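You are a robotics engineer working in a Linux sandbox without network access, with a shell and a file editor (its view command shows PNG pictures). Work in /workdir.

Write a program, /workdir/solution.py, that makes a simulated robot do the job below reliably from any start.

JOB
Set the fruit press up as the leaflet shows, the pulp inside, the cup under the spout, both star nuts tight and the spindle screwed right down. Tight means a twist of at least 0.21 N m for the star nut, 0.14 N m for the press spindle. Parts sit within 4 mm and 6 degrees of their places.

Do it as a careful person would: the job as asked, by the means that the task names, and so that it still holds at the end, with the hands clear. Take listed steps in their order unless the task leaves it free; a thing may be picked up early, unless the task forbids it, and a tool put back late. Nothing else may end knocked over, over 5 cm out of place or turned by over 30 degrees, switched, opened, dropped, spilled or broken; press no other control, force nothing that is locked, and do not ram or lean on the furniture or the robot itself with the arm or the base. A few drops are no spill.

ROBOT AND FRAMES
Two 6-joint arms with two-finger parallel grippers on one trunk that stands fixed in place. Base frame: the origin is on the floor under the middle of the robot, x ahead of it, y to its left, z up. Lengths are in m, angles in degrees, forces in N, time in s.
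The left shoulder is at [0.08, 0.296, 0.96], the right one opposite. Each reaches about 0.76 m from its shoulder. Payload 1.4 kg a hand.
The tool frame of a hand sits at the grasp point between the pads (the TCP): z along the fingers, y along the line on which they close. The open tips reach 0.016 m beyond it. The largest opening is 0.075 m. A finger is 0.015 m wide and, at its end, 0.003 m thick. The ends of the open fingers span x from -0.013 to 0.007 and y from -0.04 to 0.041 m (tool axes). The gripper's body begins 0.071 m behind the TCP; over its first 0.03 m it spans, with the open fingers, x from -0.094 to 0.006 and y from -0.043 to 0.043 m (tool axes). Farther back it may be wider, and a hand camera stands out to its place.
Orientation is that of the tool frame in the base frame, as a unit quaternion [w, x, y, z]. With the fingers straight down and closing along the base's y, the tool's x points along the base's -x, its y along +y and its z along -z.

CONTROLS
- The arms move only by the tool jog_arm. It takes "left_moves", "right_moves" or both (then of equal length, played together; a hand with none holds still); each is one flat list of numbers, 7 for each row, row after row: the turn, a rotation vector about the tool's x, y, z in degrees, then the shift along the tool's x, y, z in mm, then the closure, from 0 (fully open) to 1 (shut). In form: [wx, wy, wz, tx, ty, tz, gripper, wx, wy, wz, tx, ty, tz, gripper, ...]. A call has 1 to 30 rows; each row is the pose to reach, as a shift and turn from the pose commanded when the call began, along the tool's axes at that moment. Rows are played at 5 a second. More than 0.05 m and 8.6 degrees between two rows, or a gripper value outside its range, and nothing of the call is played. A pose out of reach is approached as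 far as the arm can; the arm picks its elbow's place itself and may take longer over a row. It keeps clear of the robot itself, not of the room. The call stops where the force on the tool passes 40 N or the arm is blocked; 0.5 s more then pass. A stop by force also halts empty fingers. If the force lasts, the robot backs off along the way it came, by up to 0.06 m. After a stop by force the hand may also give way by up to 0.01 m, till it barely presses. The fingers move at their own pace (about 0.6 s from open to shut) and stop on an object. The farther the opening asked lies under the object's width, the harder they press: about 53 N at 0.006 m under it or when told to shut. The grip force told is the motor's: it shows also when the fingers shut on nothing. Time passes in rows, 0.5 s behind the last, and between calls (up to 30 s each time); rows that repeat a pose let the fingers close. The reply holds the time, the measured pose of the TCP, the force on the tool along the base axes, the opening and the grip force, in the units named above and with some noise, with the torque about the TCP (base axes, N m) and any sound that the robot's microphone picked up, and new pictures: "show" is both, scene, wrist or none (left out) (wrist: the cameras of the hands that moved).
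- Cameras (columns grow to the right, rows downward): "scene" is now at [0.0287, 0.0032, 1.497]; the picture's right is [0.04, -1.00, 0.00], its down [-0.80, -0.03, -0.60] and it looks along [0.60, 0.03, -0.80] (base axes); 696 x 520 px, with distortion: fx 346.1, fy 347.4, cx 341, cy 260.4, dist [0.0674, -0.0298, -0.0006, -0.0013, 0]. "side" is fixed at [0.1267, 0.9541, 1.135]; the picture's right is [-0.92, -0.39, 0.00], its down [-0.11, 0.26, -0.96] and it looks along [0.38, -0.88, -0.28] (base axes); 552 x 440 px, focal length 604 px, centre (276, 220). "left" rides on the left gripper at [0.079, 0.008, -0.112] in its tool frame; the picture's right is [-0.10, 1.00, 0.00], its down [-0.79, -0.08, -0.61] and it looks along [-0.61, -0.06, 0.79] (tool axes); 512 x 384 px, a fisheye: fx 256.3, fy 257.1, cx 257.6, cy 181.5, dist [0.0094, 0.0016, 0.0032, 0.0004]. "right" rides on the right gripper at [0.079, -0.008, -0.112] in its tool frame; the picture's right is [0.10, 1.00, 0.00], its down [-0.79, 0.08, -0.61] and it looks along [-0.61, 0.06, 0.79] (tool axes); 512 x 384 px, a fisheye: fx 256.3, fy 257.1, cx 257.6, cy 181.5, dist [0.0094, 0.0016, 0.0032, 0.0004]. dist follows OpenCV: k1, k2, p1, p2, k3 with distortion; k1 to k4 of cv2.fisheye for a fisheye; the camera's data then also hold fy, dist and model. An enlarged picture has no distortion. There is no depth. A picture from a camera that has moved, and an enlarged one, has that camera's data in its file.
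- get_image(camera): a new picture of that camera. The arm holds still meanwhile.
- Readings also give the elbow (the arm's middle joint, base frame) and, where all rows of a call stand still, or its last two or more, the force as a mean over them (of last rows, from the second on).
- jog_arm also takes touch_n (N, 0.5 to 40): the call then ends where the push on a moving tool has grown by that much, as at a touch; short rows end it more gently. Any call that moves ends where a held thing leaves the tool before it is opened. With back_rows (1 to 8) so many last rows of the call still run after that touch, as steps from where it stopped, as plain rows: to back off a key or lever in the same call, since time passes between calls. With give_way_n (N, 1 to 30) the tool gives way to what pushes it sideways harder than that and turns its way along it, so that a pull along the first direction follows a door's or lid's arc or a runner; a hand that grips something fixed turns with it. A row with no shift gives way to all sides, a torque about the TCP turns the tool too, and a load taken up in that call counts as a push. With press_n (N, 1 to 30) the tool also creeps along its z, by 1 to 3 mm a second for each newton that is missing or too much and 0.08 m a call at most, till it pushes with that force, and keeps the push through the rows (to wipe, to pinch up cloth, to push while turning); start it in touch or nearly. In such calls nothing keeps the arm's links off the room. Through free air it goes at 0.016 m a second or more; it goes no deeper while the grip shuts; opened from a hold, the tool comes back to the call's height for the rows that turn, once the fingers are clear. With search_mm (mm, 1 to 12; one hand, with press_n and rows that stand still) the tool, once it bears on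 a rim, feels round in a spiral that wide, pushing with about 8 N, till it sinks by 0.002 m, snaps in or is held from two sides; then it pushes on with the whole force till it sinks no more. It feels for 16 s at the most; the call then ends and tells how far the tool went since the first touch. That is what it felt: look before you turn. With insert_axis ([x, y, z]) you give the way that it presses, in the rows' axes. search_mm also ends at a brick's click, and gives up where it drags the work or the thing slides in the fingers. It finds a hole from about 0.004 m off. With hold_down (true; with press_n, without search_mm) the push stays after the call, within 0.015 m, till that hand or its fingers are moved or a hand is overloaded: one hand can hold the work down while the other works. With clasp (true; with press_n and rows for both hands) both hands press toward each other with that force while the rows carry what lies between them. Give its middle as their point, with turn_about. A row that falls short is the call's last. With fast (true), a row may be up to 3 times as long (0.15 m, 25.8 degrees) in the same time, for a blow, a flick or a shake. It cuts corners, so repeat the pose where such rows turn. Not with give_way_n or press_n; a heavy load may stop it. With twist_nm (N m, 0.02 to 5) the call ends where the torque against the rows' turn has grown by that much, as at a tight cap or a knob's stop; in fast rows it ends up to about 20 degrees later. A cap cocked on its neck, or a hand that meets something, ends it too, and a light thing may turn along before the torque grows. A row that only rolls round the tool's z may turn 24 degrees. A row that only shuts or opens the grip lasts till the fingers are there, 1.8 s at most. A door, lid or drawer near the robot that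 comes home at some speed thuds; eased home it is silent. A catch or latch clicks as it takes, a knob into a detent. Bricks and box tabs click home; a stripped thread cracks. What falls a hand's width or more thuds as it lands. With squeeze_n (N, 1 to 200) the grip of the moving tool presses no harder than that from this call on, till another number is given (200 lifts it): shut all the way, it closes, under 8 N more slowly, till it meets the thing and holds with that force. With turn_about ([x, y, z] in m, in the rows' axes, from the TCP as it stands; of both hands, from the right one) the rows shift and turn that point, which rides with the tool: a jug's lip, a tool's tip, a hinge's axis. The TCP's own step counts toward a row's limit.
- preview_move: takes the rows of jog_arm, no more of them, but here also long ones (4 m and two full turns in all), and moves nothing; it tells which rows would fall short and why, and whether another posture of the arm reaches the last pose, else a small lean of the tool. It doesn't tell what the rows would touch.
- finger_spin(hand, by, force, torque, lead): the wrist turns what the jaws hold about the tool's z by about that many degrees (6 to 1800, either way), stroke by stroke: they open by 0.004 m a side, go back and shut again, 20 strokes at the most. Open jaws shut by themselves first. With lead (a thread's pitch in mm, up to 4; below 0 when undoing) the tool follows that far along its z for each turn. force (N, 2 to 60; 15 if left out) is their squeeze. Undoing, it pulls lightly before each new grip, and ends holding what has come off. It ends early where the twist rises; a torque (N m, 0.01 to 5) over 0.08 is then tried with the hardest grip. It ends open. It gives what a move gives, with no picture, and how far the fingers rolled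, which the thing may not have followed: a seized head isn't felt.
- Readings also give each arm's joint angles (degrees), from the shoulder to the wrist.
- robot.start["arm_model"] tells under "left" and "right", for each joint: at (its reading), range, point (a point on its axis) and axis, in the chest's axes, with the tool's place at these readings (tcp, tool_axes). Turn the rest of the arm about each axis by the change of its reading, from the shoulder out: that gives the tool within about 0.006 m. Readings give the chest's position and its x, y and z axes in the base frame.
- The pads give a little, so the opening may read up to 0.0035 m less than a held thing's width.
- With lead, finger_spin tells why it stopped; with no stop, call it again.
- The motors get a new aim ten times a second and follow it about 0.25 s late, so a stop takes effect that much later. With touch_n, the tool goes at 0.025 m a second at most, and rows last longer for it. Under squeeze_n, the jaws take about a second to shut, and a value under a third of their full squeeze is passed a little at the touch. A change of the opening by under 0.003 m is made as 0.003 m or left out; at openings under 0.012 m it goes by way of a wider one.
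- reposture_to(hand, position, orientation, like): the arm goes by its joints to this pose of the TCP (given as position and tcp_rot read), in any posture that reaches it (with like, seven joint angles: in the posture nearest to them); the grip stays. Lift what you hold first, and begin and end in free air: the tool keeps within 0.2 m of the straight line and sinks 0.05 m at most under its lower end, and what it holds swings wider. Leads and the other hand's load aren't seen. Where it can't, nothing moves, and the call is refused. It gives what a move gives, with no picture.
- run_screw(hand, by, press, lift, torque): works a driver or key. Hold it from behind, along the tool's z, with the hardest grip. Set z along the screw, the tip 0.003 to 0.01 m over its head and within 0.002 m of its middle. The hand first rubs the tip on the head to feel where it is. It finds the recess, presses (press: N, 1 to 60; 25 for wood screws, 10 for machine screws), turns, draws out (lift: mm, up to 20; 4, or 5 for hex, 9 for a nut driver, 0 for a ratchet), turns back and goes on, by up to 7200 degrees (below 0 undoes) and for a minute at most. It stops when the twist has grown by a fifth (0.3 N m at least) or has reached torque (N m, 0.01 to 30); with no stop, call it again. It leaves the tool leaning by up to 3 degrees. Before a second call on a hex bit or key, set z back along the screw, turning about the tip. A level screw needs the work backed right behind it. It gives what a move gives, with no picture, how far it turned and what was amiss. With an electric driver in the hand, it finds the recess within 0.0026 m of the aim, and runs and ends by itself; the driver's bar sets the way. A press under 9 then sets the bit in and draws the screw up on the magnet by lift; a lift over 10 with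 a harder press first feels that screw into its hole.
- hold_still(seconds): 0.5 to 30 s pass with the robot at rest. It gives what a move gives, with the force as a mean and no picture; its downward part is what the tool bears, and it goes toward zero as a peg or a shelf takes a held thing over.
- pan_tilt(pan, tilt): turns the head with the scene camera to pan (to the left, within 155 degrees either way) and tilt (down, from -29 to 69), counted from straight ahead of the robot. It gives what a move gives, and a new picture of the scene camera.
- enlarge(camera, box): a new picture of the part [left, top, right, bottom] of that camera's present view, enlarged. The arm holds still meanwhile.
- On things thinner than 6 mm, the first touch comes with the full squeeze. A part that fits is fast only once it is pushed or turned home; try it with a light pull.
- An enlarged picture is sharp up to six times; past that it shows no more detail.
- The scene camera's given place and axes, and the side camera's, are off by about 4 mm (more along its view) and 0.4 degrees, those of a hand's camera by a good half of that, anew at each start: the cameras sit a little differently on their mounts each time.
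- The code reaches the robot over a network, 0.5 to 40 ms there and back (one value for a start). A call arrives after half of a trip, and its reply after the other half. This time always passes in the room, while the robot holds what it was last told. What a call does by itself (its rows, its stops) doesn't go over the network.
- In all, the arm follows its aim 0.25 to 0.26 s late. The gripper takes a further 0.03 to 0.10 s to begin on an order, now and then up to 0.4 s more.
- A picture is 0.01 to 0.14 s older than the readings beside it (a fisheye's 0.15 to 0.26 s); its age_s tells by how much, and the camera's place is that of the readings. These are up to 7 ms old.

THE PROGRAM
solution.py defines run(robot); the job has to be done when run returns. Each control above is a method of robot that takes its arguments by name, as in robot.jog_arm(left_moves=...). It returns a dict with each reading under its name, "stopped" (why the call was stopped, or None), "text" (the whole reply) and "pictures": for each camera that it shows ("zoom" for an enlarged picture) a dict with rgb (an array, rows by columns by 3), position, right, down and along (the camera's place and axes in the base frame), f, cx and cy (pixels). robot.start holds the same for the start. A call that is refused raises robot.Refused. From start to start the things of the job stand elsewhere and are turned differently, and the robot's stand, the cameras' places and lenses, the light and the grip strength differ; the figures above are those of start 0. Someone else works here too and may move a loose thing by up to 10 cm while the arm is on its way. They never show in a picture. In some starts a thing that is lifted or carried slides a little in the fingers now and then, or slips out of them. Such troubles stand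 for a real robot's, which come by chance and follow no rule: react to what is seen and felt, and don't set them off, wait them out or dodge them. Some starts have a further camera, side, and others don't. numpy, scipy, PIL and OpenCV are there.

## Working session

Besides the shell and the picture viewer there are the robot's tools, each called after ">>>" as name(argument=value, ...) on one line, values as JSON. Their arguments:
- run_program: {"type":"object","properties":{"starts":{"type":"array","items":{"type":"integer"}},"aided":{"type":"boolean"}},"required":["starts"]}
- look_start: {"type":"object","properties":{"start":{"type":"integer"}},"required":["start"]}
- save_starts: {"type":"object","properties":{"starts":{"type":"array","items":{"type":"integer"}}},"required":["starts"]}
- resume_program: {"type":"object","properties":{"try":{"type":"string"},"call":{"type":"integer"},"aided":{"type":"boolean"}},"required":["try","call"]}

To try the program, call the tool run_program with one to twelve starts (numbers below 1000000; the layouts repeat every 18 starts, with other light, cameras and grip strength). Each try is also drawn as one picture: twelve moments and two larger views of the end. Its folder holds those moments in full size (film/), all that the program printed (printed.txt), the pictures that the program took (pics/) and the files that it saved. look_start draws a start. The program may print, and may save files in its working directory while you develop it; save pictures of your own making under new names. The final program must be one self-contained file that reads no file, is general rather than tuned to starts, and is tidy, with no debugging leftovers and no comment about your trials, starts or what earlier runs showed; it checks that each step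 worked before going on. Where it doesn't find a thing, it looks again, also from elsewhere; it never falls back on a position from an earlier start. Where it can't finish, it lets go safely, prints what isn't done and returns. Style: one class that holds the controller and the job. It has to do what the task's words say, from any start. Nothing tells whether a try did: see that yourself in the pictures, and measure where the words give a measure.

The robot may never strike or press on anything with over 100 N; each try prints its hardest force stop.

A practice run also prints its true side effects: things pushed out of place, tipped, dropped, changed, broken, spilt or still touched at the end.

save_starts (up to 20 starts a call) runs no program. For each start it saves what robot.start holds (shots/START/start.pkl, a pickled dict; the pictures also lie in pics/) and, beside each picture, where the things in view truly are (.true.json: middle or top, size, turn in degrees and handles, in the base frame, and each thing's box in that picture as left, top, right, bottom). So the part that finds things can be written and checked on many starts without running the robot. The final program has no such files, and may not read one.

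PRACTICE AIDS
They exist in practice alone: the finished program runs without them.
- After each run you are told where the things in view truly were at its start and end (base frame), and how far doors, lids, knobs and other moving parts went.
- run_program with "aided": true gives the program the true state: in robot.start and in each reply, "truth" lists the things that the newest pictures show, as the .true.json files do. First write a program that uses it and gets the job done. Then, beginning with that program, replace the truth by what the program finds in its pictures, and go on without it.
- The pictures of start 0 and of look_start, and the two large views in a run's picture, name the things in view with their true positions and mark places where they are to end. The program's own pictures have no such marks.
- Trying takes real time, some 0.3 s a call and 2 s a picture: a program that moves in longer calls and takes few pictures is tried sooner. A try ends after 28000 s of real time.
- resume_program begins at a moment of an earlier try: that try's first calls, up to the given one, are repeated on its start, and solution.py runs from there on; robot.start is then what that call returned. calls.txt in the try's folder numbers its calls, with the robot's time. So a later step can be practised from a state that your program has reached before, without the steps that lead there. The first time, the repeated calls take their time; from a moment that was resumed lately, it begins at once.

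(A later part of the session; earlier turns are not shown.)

View /workdir/tmp/m.png

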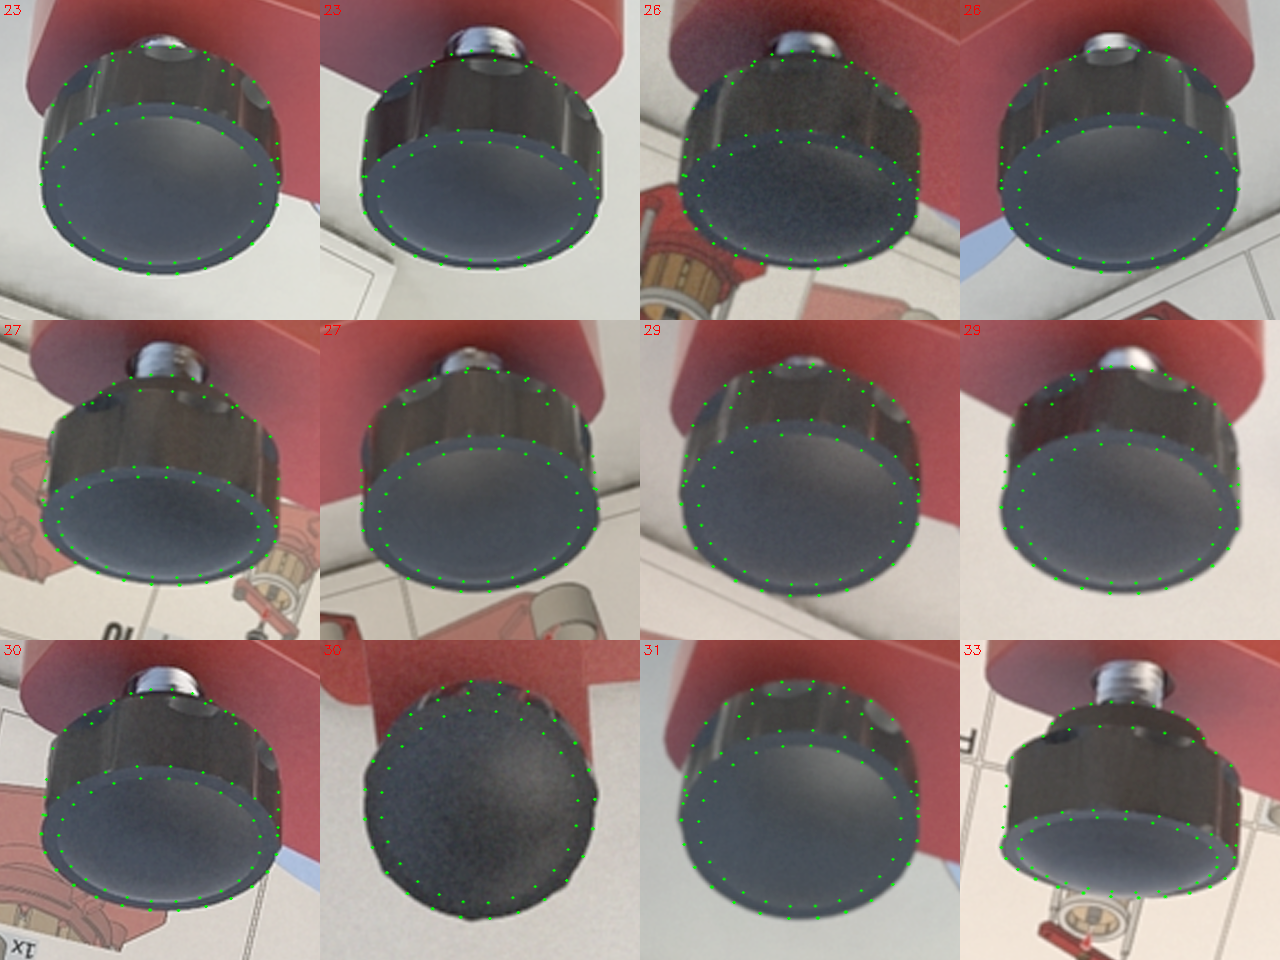

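```bash
cd /workdir; for s in 33:nut1 34:nut0 33:nut0 35:nut1; do f=runs/024_start${s%:*}/log.txt; n=$(grep -n "CHOOSE ${s#*:}" $f | head -1 | cut -d: -f1); sed -n "$n,$((n+24))p" $f | grep -E "CHOOSE|measure nut|settle|close|glide" | cut -c1-130 | head -15; echo; done; W=1.7 timeout 100 python3 tmp/crop.py 320 4 1 $(for s in 33:nut1 34:nut0; do f=runs/024_start${s%:*}/log.txt; n=$(grep -n "CHOOSE ${s#*:}" $f | head -1 | cut -d: -f1); sed -n "$n,$((n+24))p" $f | grep -E "measure nut" | sed -E "s/^\[([0-9]+) .*/024_start${s%:*}:\1:${s#*:}/" | uniq | head -4; done)
```

```text
[584 1142s] CHOOSE nut1 -> seat left tilt 48 w 29 drop 0 via (0, 0, 25) effort 1.1 at 379.8 185.5
[587 1152s]   measure nut1 0.74/0.74 -1.5 -2.3 -0.8 0.2 -0.1 0.0
[588 1154s]   glide 0.1 -3.0 -28.5 err -4.2 1.9 -3.1 0.2 0.7 0.1 F -3.0 3.9 3.1 
[589 1156s]   settle True 1 -4.3 1.9 -3.1 0.2 0.7 0.1 -> 0.7 -1.4 -0.7 0.1 -1.2 -0.3
[590 1158s]   glide -0.6 1.4 -12.1 err -1.0 1.8 -0.9 0.4 0.2 -0.1 F -4.2 2.7 3.5 
[591 1159s]   settle True 1 -1.0 1.8 -0.9 0.4 0.2 -0.1 -> -0.4 0.1 -0.2 0.2 -0.5 0.1
[592 1161s]   close 1 gap 28.8 38.0
[595 1165s]   measure nut1 0.66/0.64 0.3 0.0 -0.1 1.3 -0.9 0.0
[595 1165s]   measure nut1 0.75/0.72 3.8 3.8 -2.4 -3.8 5.0 0.1
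[597 1170s]   measure nut1 0.57/0.56 0.5 -0.2 0.1 -0.0 -0.1 0.0
[597 1170s]   measure nut1 0.86/0.82 7.1 -2.8 -2.7 3.1 7.3 0.0
[598 1172s]   glide -8.2 2.3 -18.2 err -1.1 -1.3 -0.1 -0.3 0.4 -0.3 F 11.1 -3.9 1.2 
[599 1172s]   measure nut1 0.92/0.86 1.3 -0.5 -0.4 0.2 0.2 0.0
[604 1180s]   settle True 5 0.0 -2.1 -0.1 -0.1 0.5 -0.2 -> 0.3 -0.5 -0.7 0.2 0.5 0.1
[605 1182s]   glide -0.5 0.6 -8.5 err -0.1 -0.6 2.9 -0.2 -0.4 -0.3 F 8.5 -4.3 0.3 

[383 757s] CHOOSE nut0 -> seat right tilt 36 w 29 drop 0 via (0, 0, 25) effort 0.8 at 348.8 -114.5
[385 762s]   measure nut0 0.66/0.66 1.3 -1.9 -0.2 0.1 0.1 0.0
[386 764s]   glide 0.4 -2.7 -31.6 err -0.5 1.3 -0.4 -0.0 -0.1 0.3 F -0.4 1.5 3.5 
[387 766s]   glide 0.5 -1.3 -12.5 err 0.4 0.3 1.7 0.1 0.1 -0.3 F 0.3 1.4 4.1 
[388 768s]   settle True 1 0.4 0.3 1.7 0.1 0.1 -0.3 -> 0.1 0.4 0.6 -1.1 -0.2 -0.6
[389 769s]   close 1 gap 28.2 38.2
[392 773s]   measure nut0 0.69/0.64 -0.3 0.5 0.3 0.8 0.2 0.0
[392 773s]   measure nut0 0.72/0.66 -0.3 0.6 0.2 0.9 0.3 0.2
[394 778s]   measure nut0 0.68/0.63 0.4 -0.0 0.0 0.0 0.1 -0.0
[394 778s]   measure nut0 0.81/0.75 2.5 0.5 -0.9 0.1 -0.2 0.0
[395 780s]   glide -3.8 0.9 -17.7 err 1.6 -0.7 2.5 0.1 -0.4 -0.5 F 6.1 0.5 1.1 
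[396 780s]   measure nut0 0.77/0.70 0.4 0.4 -0.2 -0.0 0.0 -0.0
[396 780s]   measure nut0 0.80/0.72 0.7 0.6 -0.3 0.1 -0.1 0.1
[399 786s]   settle True 3 2.2 -0.9 2.4 0.1 -0.4 -0.5 -> 0.4 0.1 1.6 0.1 -0.0 0.3
[400 788s]   glide -0.4 -0.0 -10.6 err 2.5 0.5 3.1 0.3 -0.5 -0.1 F 1.2 -0.5 4.2 

[435 842s] CHOOSE nut0 -> seat right tilt 48 w 29 drop 0 via (0, 0, 25) effort 1.0 at 514.0 -157.0
[437 846s]   measure nut0 0.82/0.82 -1.2 -0.8 -1.6 -0.1 -0.0 -0.0
[438 849s]   glide -4.0 1.8 -36.2 err 1.4 0.0 1.2 0.0 -0.5 -0.3 F 1.2 -0.4 4.7 
[439 851s]   glide -1.4 -0.0 -14.1 err 4.4 1.6 3.7 0.2 -0.8 -0.0 F -5.1 -1.1 4.2 
[440 852s]   settle True 1 4.4 1.6 3.8 0.2 -0.8 -0.0 -> 0.5 0.0 0.6 -0.2 0.3 -0.2
[441 854s]   close 1 gap 28.2 34.3
[444 858s]   measure nut0 0.69/0.65 0.4 0.3 0.6 0.6 -2.4 -0.0
[444 858s]   measure nut0 0.77/0.68 -0.8 0.5 -0.4 -6.1 22.0 0.1
[446 863s]   measure nut0 0.74/0.69 0.1 0.2 0.1 0.0 -0.1 -0.0
[446 863s]   measure nut0 0.72/0.67 1.1 0.8 -0.1 0.2 -0.7 -0.1
[447 865s]   glide -0.8 -1.0 -21.3 err -0.1 0.9 1.6 0.0 -0.1 -0.1 F 14.0 4.8 3.4 
[448 865s]   measure nut0 0.77/0.72 0.1 0.2 0.0 0.1 -0.0 -0.0
[448 865s]   measure nut0 0.80/0.73 0.9 0.7 -0.1 0.2 -0.0 0.1
[450 869s]   settle True 2 -0.0 1.1 1.8 0.1 -0.2 -0.1 -> 0.3 0.1 1.4 0.5 0.1 -1.7
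[451 871s]   glide -0.2 -0.1 -10.4 err 0.1 0.8 0.1 0.0 -0.1 -0.3 F 10.2 4.1 1.7 

[602 1180s] CHOOSE nut1 -> seat left tilt 42 w 29 drop 0 via (0, 0, 25) effort 0.8 at 239.9 -149.6
[606 1192s]   measure nut1 0.76/0.76 -0.4 -1.0 -0.0 -0.1 0.0 -0.0
[607 1194s]   glide -1.2 0.5 -35.5 err 1.4 0.1 3.2 -0.2 -0.0 0.6 F 1.7 -0.6 3.6 
[608 1196s]   settle True 1 1.5 0.1 3.2 -0.2 -0.0 0.6 -> 0.1 -0.2 2.1 -0.2 0.1 -0.3
[609 1198s]   glide -0.1 0.2 -15.0 err 0.2 1.3 -1.1 -0.1 0.0 -0.0 F 1.7 1.0 3.5 
[610 1199s]   close 1 gap 28.3 34.9
[613 1204s]   measure nut1 0.72/0.67 0.1 -0.1 0.2 -1.1 -0.4 -0.0
[613 1204s]   measure nut1 0.70/0.66 -0.0 -0.0 0.3 -1.2 -0.3 -0.1
[615 1207s]   measure nut1 0.72/0.67 0.2 -0.1 0.2 -0.0 -0.0 0.0
[615 1207s]   measure nut1 0.75/0.70 0.5 -0.3 0.2 -0.2 -0.4 0.0
[616 1209s]   glide -3.5 0.3 -15.5 err 3.2 -0.6 1.9 -0.1 -0.2 0.0 F 9.2 -4.8 1.5 
[617 1209s]   measure nut1 0.76/0.70 0.2 0.1 -0.0 -0.1 -0.2 -0.0
[617 1209s]   measure nut1 0.78/0.71 0.5 -0.1 -0.1 -0.3 -0.4 0.0
[618 1211s]   settle True 1 3.5 -0.5 2.0 -0.3 -0.4 0.0 -> -0.0 -0.3 -0.3 0.1 0.3 -1.2
[619 1213s]   glide -0.2 0.2 -8.8 err -0.3 -0.2 0.4 -0.1 0.1 -0.0 F 6.5 -4.0 2.7 
```

View /workdir/tmp/m.png

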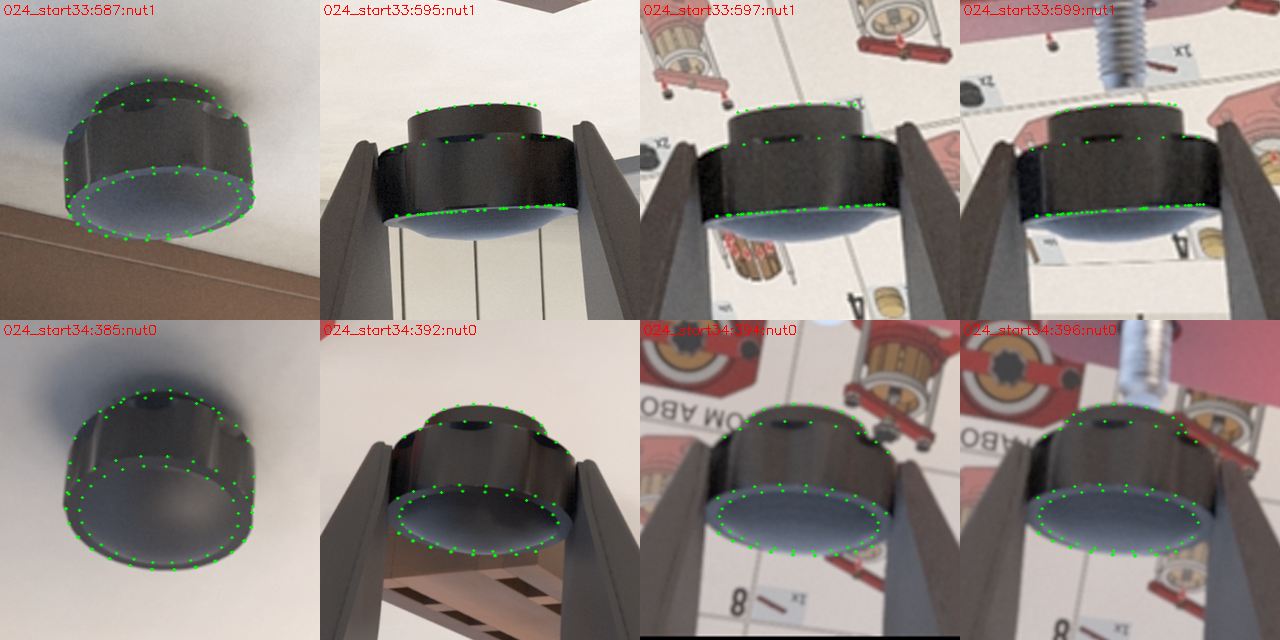

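```bash
cd /workdir && ls && wc -l src/*.py press.py && cat build.sh && cat dev.py && ls runs 2>/dev/null | tail -5
```

```text
__pycache__
build.sh
dev.py
dev2.py
devlib.py
old
pics
press.py
runs
shots
solution.py
src
start0
survey
tmp
   112 src/a_frames.py
   158 src/b_shapes.py
   109 src/b_z_arm.py
   202 src/c_parts.py
   292 src/d_pictures.py
   387 src/f_core.py
   226 src/g_see.py
   125 src/h_plan.py
   216 src/i_handle.py
    99 src/j_screw.py
   101 src/k_job.py
  2027 press.py
  4054 total
#!/bin/bash
cd /workdir; cat src/[a-z]_*.py > press.py
import os
os.environ['OPENBLAS_NUM_THREADS']='1'
import sys,pickle,time,faulthandler,traceback; sys.path.insert(0,'/workdir')
import press
from press import *
cv2.setNumThreads(1)
np.set_printoptions(suppress=True,linewidth=200,precision=2)
D=np.degrees; RAD=np.radians; U1=spread(1,1)
def watchdog(sec): faulthandler.dump_traceback_later(sec,exit=True,file=open('watchdog.txt','w'))
def slim(p): return {k:v for k,v in p.items() if not isinstance(k,tuple) and k!='colours'}
class Counting:
    def __init__(s,robot,n=0): s._r=robot; s.start=robot.start; s.Refused=robot.Refused; s.n=n; s.truth=None; s.base=None
    def __getattr__(s,k):
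        f=getattr(s._r,k)
        def g(**kw):
            s.n+=1; r=f(**kw)
            if r.get('truth'): s.truth=r['truth']
            return r
        return g
def seen_edges(pic,m,T,bl): return in_view(pic,facing_edges(pic,m,T),T,bl)
def f1(v): return ' '.join('%.1f'%x for x in np.ravel(v))
_bf=press.best_fit; SH=[0]
def _best(*a):
    r=_bf(*a); SH[0]=r['share']; return r
press.best_fit=_best
class Dev(FruitPress):
    """logs everything"""
    LOG=None; pics=[]
    def log(s,*a): print('[%d %.0fs]'%(s.robot.n,s.last['t']),*a,file=Dev.LOG)
    def picture(s,c,P=None):
        p=super().picture(c,P); p['n']=s.robot.n; return p
    def keep(s,pic,tag,model,T,prior,bl):
        E=seen_edges(pic,model,T,bl); pic.setdefault('marks',[]).append(pixels(pic,apply(T,E[:,:3])))
        im=pic['rgb'][:,:,::-1].copy()
        for U,c in zip(pic['marks'],[(255,255,0),(0,255,0),(255,0,255)]*5):
            for u in U-.5: cv2.circle(im,(int(u[0]*8),int(u[1]*8)),6,c,-1,cv2.LINE_AA,3)
        os.makedirs('fit',exist_ok=True); cv2.imwrite('fit/%04d.jpg'%pic.get('n',0),im)
        pickle.dump((slim(pic),tag,model,prior,T,bl),open('fit/%04d_%s.pkl'%(pic.get('n',0),tag),'wb'))
    def sight_base(s,pic,*a,**k):
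        e,_=s.apparent_base(pic,s.cal); f0=pic['frame']; b0=s.place['base']; ok=super().sight_base(pic,*a,**k)
        s.log('  base',pic['camera'],ok,'share %.2f'%SH[0],'moved',f1(gap_to(e,f0@inv(pic['frame'])@s.place['base'])/U1),'| base',f1(gap_to(b0,s.place['base'])[[0,1,2,5]]/U1[[0,1,2,5]]))
        s.keep(pic,'base',s.model_of('base'),s.place['base'],e,s.blockers(pic,*s.parts_of('base'))); return ok
    def measure(s,pic,name,prior,cov,*a,**k):
        f=super().measure(pic,name,prior,cov,*a,**k); T=f['frame']; s.log('  measure',name,'%.2f/%.2f'%(f['share'],f['merit']),f1(gap_to(prior,T)/U1))
        s.keep(pic,name,s.model_of(name),T,(prior,cov),s.blockers(pic,*s.parts_of(name))); return f
    def glide(s,h,T,*a,**k):
        pt=s.held['grip'] if s.held else np.eye(4); d=gap_to(s.tool(h),T); ok=super().glide(h,T,*a,**k)
        if k.get('rest',3): s.log('  glide',f1(d[:3]*1e3),'err',f1(gap_to(T@pt,s.tool(h)@pt)/U1),'F',f1(s.last[h+'_force']),s.last['stopped'] or '')
        return ok
    def settle(s,h,goal,tol,point=np.eye(4),*a,**k):
        n=s.robot.n; e=gap_to(goal,s.tool(h)@point)/U1; ok=super().settle(h,goal,tol,point,*a,**k); s.robot.n>n and s.log('  settle',ok,s.robot.n-n,f1(e),'->',f1(gap_to(goal,s.tool(h)@point)/U1)); return ok
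    def close(s,h,sq):
        n=s.robot.n; g=super().close(h,sq); s.log('  close',s.robot.n-n,'gap %.1f'%g,s.last[h+'_grasp_force']); return g
    def note(s,r):
        if r.get('stopped') or 'ound' in r.get('text','').replace('round',''): s.log('  !!',r.get('stopped'),[l for l in r.get('text','').split('\n') if 'ound' in l][:2])
        return super().note(r)
    def save(s,tag):
        d={k:v for k,v in s.__dict__.items() if k!='robot'}; d['lens']={c:slim(p) for c,p in s.lens.items()}
        os.makedirs('ck',exist_ok=True); pickle.dump((d,s.robot.n),open(f'ck/{tag}.pkl','wb')); s.log('CHECKPOINT',tag,'cpu %.0f'%time.process_time())
def boot(robot,cls,ck=None,sec=3000):
    watchdog(sec); Dev.LOG=open('log.txt','w',buffering=1)
    if not ck: return cls(Counting(robot))
    d,n=pickle.load(open('/workdir/runs/'+ck,'rb')); j=cls.__new__(cls); j.__dict__.update(d); j.robot=Counting(robot,n); j.shapes.update(SHAPES); j.__dict__.update({k:v for k,v in dict(traces={},tried=[],last_drop=None,adrift=set()).items() if k not in d}); return j
def tilt_of(g): return round(math.degrees(math.atan2(np.hypot(*g['pose'][:2,2]),-g['pose'][2,2])))
def say(p): return f"{p['hand']} tilt {tilt_of(p['grip'])} w {p['grip']['width']} drop {p['drop']} via {p['approach'][0]} effort {p['effort']:.1f}"
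def _twist(s,h,name):
    M=FruitPress.twist(s,h,name)
    if getattr(s,'_tn',0)!=s.robot.n: s._tn=s.robot.n; s.log('  twist %.2f'%M,'yaw %.1f'%heading((inv(s.place[name])@s.tool(h))[:3,1]),'off',f1(apply(inv(s.place[name])@s.tool(h),PAD*MM)*1e3),'gap %.1f'%s.gap(h))
    return M
Dev.twist=_twist
def _ss(s,h,name):
    z=FruitPress.sight_screw(s,h,name); s.log('  screw seen',z,'counted %.1f'%(s.seated[name][2,3]/MM)); return z
Dev.sight_screw=_ss
def _sw(s,name):
    r=FruitPress.sweep(s,name); s.log('sweep',name,r[0],tilt_of(r[1]),r[2]); return r
Dev.sweep=_sw
def _wrap(fn,fmt):
    def w(s,*a,**k):
        r=getattr(FruitPress,fn)(s,*a,**k); s.log(fmt(s,r,*a,**k)); return r
    setattr(Dev,fn,w)
def slotno(t): return next((f'slot{i}' for i,x in enumerate(SLOTS) if x is t),'spot' if t.get('loose') else 'seat')
_wrap('choose',lambda s,r,name,t:f"CHOOSE {name} -> {slotno(r[1])} {say(r[0])} at {f1(s.place[name][:2,3]*1e3)}")
_wrap('sits',lambda s,r,h,name,t:f"SITS {name} {r}")
_wrap('seen_inside',lambda s,r,*a:f"  seen_inside {r}")
_wrap('sight',lambda s,r,pic,name,*a:f"  sight {pic['camera']} {name} {r}")
_wrap('find',lambda s,r,name:f"FOUND {name} {f1(s.place[name][:3,3]*1e3)} lean {lean(s.place[name]):.0f}")
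_wrap('survey',lambda s,r:"SURVEY "+' '.join(f"{n}({s.place[n][0,3]*1e3:.0f},{s.place[n][1,3]*1e3:.0f})" if n in s.place else n+'(??)' for n in ('base',*LOOSE))+f" yaw {heading(s.place['base'][:3,0]):.0f}")
def _print(*a):
    print(*a); e=sys.exc_info()[1]; print('PRINT',*a,traceback.format_exc()[-900:] if e and not isinstance(e,RuntimeError) else '',file=Dev.LOG)
press.print=_print
def _persist(s,attempt,*a):
    if a and a[0] in s.seated and kind_of(a[0]) in THREADS and a[0] in getattr(s,'finished',()): return
    if not a and s.calibrated==set(HANDS): return
    if a and a[0] in s.seated and kind_of(a[0]) not in THREADS: return
    FruitPress.persist(s,attempt,*a); s.finished=(*getattr(s,'finished',()),*a[:1]); s.save('%02d'%len(s.seated))
    if len(s.seated)>=getattr(s,'stop_at',99): raise KeyboardInterrupt
Dev.persist=_persist
def _fs(s):
    if 'spindle' not in s.seated: s.forget('spindle')
    s.persist(s.advance,'spindle',SEATS['spindle'])
Dev.fit_spindle=_fs
def _fst(s):
    if s.racked: FruitPress.fit_staves(s)
Dev.fit_staves=_fst
_wrap('inspect',lambda s,r,name,p,*a:f"inspect {name} {f1(p[:2]*1e3)} {r} "+(f1(s.place[name][:3,3]*1e3) if r else ''))
_wrap('fix_aim',lambda s,r,h:f'  fix_aim {s.adrift}')
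def go_on(j,last=99):
    j.stop_at=last
    if not hasattr(j,'finished'): j.finished=tuple(j.seated)
    try: j.run(); j.log('END cpu %.0f'%time.process_time())
    except KeyboardInterrupt: j.log('STOP')
    except Exception as e: j.log('FAILED',traceback.format_exc()[-900:])
    try: j.overview(0,56); j.picture('scene',j.bounds('base',margin=.04))
    except Exception: pass

TRUE={'stave':('stave',45),'strainer':('strainer',9),'parcel':('pulp',27),'hoop':('hoop',8),'plate':('plate',17),'beam':('beam',12)}
def versus(s,name,T,h):
    """estimate minus truth, relative to the base: along the camera's level line of sight, across it, up"""
    tr=s.robot.truth
    if not tr or kind_of(name) not in TRUE: return ''
    tr=tr['things'] if isinstance(tr,dict) else tr
    b=[t for t in tr if t['name']=='press base']; s.robot.base=b[0] if b else s.robot.base
    if not s.robot.base: return ''
    key,z=TRUE[kind_of(name)]; c=apply(T,[0,0,z*MM]); B=s.place['base']; off=np.array(s.robot.base['centre'])-apply(B,[.03,0,.0985])
    ts=[t for t in tr if key in t['name']]
    if not ts: return ''
    t=min(ts,key=lambda t:norm(np.array(t['centre'])-c)); e=(c+off-t['centre'])/MM; u=unit((c-apply(s.tool(h),s.camera_place[h]))*[1,1,0])
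    return f"TRUTH {name} {f1([e@u,e@np.cross(UP,u),e[2]])} tilt {t['tilt']} est {lean(T):.1f} off {f1(off/MM)}"
_wrap('measure_held',lambda s,r,pic:'  held '+f1(np.sqrt(np.diag(s.held['doubt']))/U1)+' '+versus(s,s.held['name'],s.held_frame(),s.held['hand']))
_wrap('look_at',lambda s,r,h,name:'  looked '+versus(s,name,s.place[name],h))
_wrap('sits',lambda s,r,h,name,t:f"SITS {name} {r} "+(f1(gap_to(s.target_frame(t),s.place[name])[:3]/MM)+' target'+versus(s,name,s.target_frame(t),h)))
def _rest(s,h):
    n=s.robot.n; q=s.q[h]; FruitPress.come_to_rest(s,h)
    if s.robot.n>n+1: s.log('  rest',s.robot.n-n,f1(D(s.q[h]-q)),'q',f1(D(q)))
Dev.come_to_rest=_rest
026_start25
027_start25
028_start25
029_start25
030_start31
```

```bash
cd /workdir && cat src/i_handle.py
```

```text
    # ------------------------------------------------------------ taking and putting

    def close(self, h, squeeze):
        """Shuts the jaws until they stand still; gives their gap."""
        self.opening[h] = 0.0
        for _ in range(6):
            before = self.gap(h)
            self.send(h, [self.aim[h]] * 2, squeeze_n=squeeze)
            if self.last[h + "_grasp_force"] > 0.6 * min(squeeze, 30) or abs(self.gap(h) - before) < 0.2:
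                break
        return self.gap(h)

    def grasp(self, h, grip, squeeze):
        """Shuts the jaws. Tells whether they hold something as wide as the grip expects; if not, they open again."""
        if max(-5, -0.7 * grip["width"]) < self.close(h, squeeze) - grip["width"] < 4.5:
            return True
        self.set_opening(h, grip["opening"])
        return False

    def lose(self, name, why):
        """Gives up a thing's place, so that it will be looked for."""
        self.trace(name, self.place[name])
        self.forget(name)
        raise RuntimeError(f"the {name} {why}")

    def look_at(self, h, name):
        """Measures a thing with the hand's camera; one that is not where it was thought to be is given up."""
        whole = self.whole(name)
        pic = self.picture(h, np.vstack([self.bounds(name, margin=0.025), self.bounds(whole)]))
        if name in self.seated:
            self.sight_base(pic)
        lever = (self.place[whole][:3, 3] - self.bounds(whole).mean(0)) * [1, 1, 0]
        fit = self.measure(pic, whole, self.place[whole], doubt((5, 5, 2), (0.4, 0.4, 2.5), lever=lever) / (1 + 8 * (name in self.seated)))
        if fit["share"] < 0.45 + SOFTNESS.get(name, 0):
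            self.lose(whole, "is not where it was")
        self.put(whole, fit["frame"])

    def reach_around(self, h, name, grip):
        """Brings the open jaws down around a thing, to the tool frame grip in the thing's own. Gives the pads' miss."""
        pads = shift(*PAD)
        self.go(h, self.joints_at(h, raised(self.place[name] @ grip, HOVER)))
        for attempt in range(3):
            self.look_at(h, name)
            goal = self.place[name] @ grip
            over = min(HOVER - 10, 10 + (self.bounds(name)[:, 2].max() - (goal @ pads)[2, 3]) / MM)
            self.glide(h, raised(goal, over), 9)
            self.settle(h, raised(goal, over) @ pads, spread((2, 2, 3), 2.5), pads, 3)
            self.glide(h, goal, 6, free=False)
            if (self.tool(h) @ pads)[2, 3] - (goal @ pads)[2, 3] < (4 + 2 * attempt) * MM:
                self.settle(h, goal @ pads, spread((1.5, 1.5, 1.2), 2), pads, 3)
                return inv(self.tool(h) @ pads) @ goal @ pads
            self.glide(h, raised(goal, HOVER), 9)
        self.lose(name, "is in the fingers' way")

    def take(self, name, plan, stop):
        """Takes a thing up as planned, in order to bring it to stop."""
        h, grip = plan["hand"], plan["grip"]
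        self.opening[h] = grip["opening"]
        self.tried.append((name, h, grip["pose"]))
        miss = self.reach_around(h, name, plan["take"] @ grip["pose"])
        if not self.grasp(h, grip, SQUEEZE.get(kind_of(name), 40)):
            self.lose(name, "is not between the fingers")
        held_at = shift(*PAD) @ frame(miss[:3, 3] * [1, 0, 1], rot(rotvec(miss) * [0, 1, 0])) @ inv(grip["pose"] @ shift(*PAD))
        self.held = {"name": name, "hand": h, "weight": WEIGHT.get(kind_of(name), 0.3), "gap": self.gap(h), "opening": grip["opening"],
                     "wobble": np.array(grip["wobble"]), "grip": held_at, "share": 0.0, "stops": [stop, stop]}
        self.held["doubt"] = self.slip((1.5, 1.0, 1.5), 1.0)
        self.trace(name, self.place[name])
        self.trace(name, self.target_frame(stop))
        self.forget(name)
        self.glide(h, raised(self.tool(h), HOVER), 10, rest=0, free=False)

    def held_frame(self):
        return self.tool(self.held["hand"]) @ self.held["grip"]

    def slip(self, mm, wobbles):
        """The doubt, in the tool's axes, about a held thing that may have shifted and rocked so much between the pads."""
        return doubt(mm, wobbles * self.held["wobble"], lever=self.held["grip"][:3, 3] - PAD * MM)

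    def measure_held(self, pic):
        """Improves what is known of how the thing is held. One that does not fit there may have slid in the fingers."""
        held, tool = self.held, self.tool(self.held["hand"])
        axes = np.kron(np.eye(2), tool[:3, :3])
        fit = self.measure(pic, held["name"], self.held_frame(), axes @ held["doubt"] @ axes.T)
        if fit["share"] < 0.85:
            wide = held["doubt"] + self.slip((5, 0.5, 5), np.array([1, 4, 1]))
            slid = self.measure(pic, held["name"], self.held_frame(), axes @ wide @ axes.T)
            fit = slid if quality(slid) > quality(fit) + 0.1 else fit
        if fit["share"] > max(0.4, held["share"] - 0.15):
            held["grip"], held["doubt"], held["share"] = inv(tool) @ fit["frame"], axes.T @ fit["doubt"] @ axes, fit["share"]
        held["doubt"], held["share"] = held["doubt"] + self.slip(0.25, 0.2), held["share"] - 0.08

    def picture_with_press(self, h, name, T):
        return self.picture(h, np.vstack([self.bounds(name, T, 0.008), apply(self.place["base"], around(0.062, RING_TOP * MM))]))

    def look_in_hand(self, with_press):
        """Measures the held thing, and the press if that is where it goes, in one picture."""
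        h, name = self.held["hand"], self.held["name"]
        if with_press:
            pic = self.picture_with_press(h, name, self.held_frame())
            if not self.sight_base(pic) and not self.sight_base(self.picture(h, self.bounds("base"))):
                raise RuntimeError("the press is not where it was")
            pic["frame"] = self.camera_at(pic, self.cal)
        else:
            pic = self.picture(h, self.bounds(name, self.held_frame(), 0.008))
        self.measure_held(pic)

    def barest_posture(self, h, goal):
        """The posture on the way to goal in which the least clutter shows behind the held thing."""
        path, outline = self.route(h, goal), self.bounds(self.held["name"], self.held["grip"], 0.006)[::4]
        things = [(self.shape_of(n)["solids"], T, -4 * MM) for n, T in self.place.items()] + [([PLATFORM], np.eye(4), 0.0)]
        behind = self.camera_place[h] + 6 * (outline - self.camera_place[h])
        bare = [unblocked(apply(T, behind), apply(T, self.camera_place[h]), things).mean() for T in self.tools_at(h, path)]
        return path[np.argmax(bare + np.linspace(0, 0.05, len(path)))]

    def seen_inside(self, home, entry):
        """Tells whether a picture shows the held thing within its guide, which ends at the frame home."""
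        pic = self.picture_with_press(self.held["hand"], self.held["name"], self.held_frame())
        base = self.measure(pic, "base", self.place["base"], doubt(2, 0.5))
        part = self.measure(pic, self.held["name"], self.held_frame(), doubt((1, 1, 2), 1.5))
        off = gap_to(home, self.place["base"] @ inv(base["frame"]) @ part["frame"])[:3] / MM
        return min(base["share"], part["share"]) > 0.4 and off[2] < entry - 3 and norm(off[:2]) < 2.5

    def lower(self, target):
        """Brings the held thing into its place.

        The camera is least sure along its line of sight, so a thing that does not enter is offered again along that line.
        """
        h, name, plan = self.held["hand"], self.held["name"], self.way_to_put_held(target)
        if not plan:
            raise RuntimeError(f"the {name} cannot be put down as it is held")
        entry, inside, on_press = target["entry"], max(plan["drop"], target["entry"] - 6), not target.get("loose")

        def part_at(*offset):
            return self.beside(target, offset) @ plan["put"]

        def tool_at(*offset):
            return part_at(*offset) @ inv(self.held["grip"])

        def sinks_to(z, slack):
            self.glide(h, tool_at(*spot, z), 4, free=False, press=0.5)
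            short = (self.held_frame()[2, 3] - part_at(*spot, z)[2, 3]) / MM
            return short < slack or self.seen_inside(part_at(target["slide"], 0, 0), entry) if on_press else short < 5

        self.go(h, self.barest_posture(h, self.joints_at(h, tool_at(*plan["approach"][0]))))
        self.look_in_hand(False)
        self.go(h, self.joints_at(h, tool_at(*plan["approach"][0])))
        self.look_in_hand(on_press)
        for offset in plan["approach"][1:]:
            self.glide(h, tool_at(*offset), 7, rest=0)
        sight = unit(apply(inv(self.target_frame(target)) @ tool_at(0, 0, 0), self.camera_place[h])[:2])
        tolerance = spread((target["play"], target["play"], 1.2), (1.2, 1.2, 1.5 if self.shape_of(name)["period"] else 20))
        for attempt, along in enumerate((0, 0, 1.8, -1.8, 3.4, -3.4)):
            spot = sight * along + (target["slide"], 0)
            self.glide(h, tool_at(*spot, entry + 3), 7)
            self.look_in_hand(on_press)
            self.settle(h, part_at(*spot, entry + 3), tolerance, self.held["grip"])
            entered = sinks_to(inside, 1.8)
            if not entered and attempt:
                circle = [tool_at(*p) for p in around(1.8, inside - 2, spot, 10)]
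                self.play(h, self.joints_at(h, circle), free=False, press=1.0)
                entered = sinks_to(inside, 1.8)
            if entered and (inside == plan["drop"] or sinks_to(plan["drop"], 2.5)):
                if target["slide"]:
                    self.glide(h, tool_at(-1.5, 0, 0), 3, free=False, press=0.5)
                return
            self.loosen_base()
            self.held["doubt"] = self.held["doubt"] + self.slip((0.7, 0.2, 0.7), 0.8)
        raise RuntimeError(f"the {name} does not go in")

    def release(self, T):
        """Lets the held thing go, which then is expected at T, and draws the hand back."""
        h, name, opening = self.held["hand"], self.held["name"], self.held["opening"]
        self.place[name], self.held = T, None
        self.set_opening(h, opening)
        self.withdraw(h)

    def withdraw(self, h, height=30):
        """Takes the hand straight up, or back along its fingers where that leaves more room."""
        T = self.tool(h)
        ways = [raised(T, height), raised(T, height / 2) @ shift(z=-height / 2), T @ shift(z=-height), raised(T, height / 3), T]
        for goal in ways:
            path = self.line_to(h, goal, 9)
            clear = self.clearance(h, [self.joints(h), *path], self.opening[h] or self.gap(h), carried=self.carried(h))
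            if self.room_in_joints(h, path).min() > 0 and clear[1:].min() > min(clear[0], 0) - 1.5 * MM:
                self.play(h, path, 3)
                return

    def is_at(self, name, target):
        return norm(gap_to(self.place[name], self.target_frame(target))[:3]) < 3.5 * MM and lean(self.place[name]) < 5

    def sits(self, h, name, target):
        """Looks whether a thing just let go is in its place."""
        pic = self.picture_with_press(h, name, self.place[name])
        self.loosen_base()
        self.sight_base(pic)
        return self.sight(pic, name, self.target_frame(target), 0.45) and self.is_at(name, target)

    def note_seated(self, name, target):
        self.seated[name] = target["pose"]
        self.put_base(self.place["base"])

    def put_down(self):
        """Brings the held thing to the stop that it was taken for; when that has failed twice, to a free spot."""
        h, name = self.held["hand"], self.held["name"]
        spots = (spot for spot in itertools.islice(self.spots(name), 100) if spot.get("loose") and self.way_to_put_held(spot))
        stop = self.held["stops"].pop() if self.held["stops"] else next(spots, None)
        if stop is None:
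            raise RuntimeError(f"there is no room to put the {name} down")
        self.lower(stop)
        self.release(self.target_frame(stop))
        if not stop.get("loose"):
            if not self.sits(h, name, stop):
                self.forget(name)
                raise RuntimeError(f"the {name} is not seen in its place")
            self.note_seated(name, stop)
```

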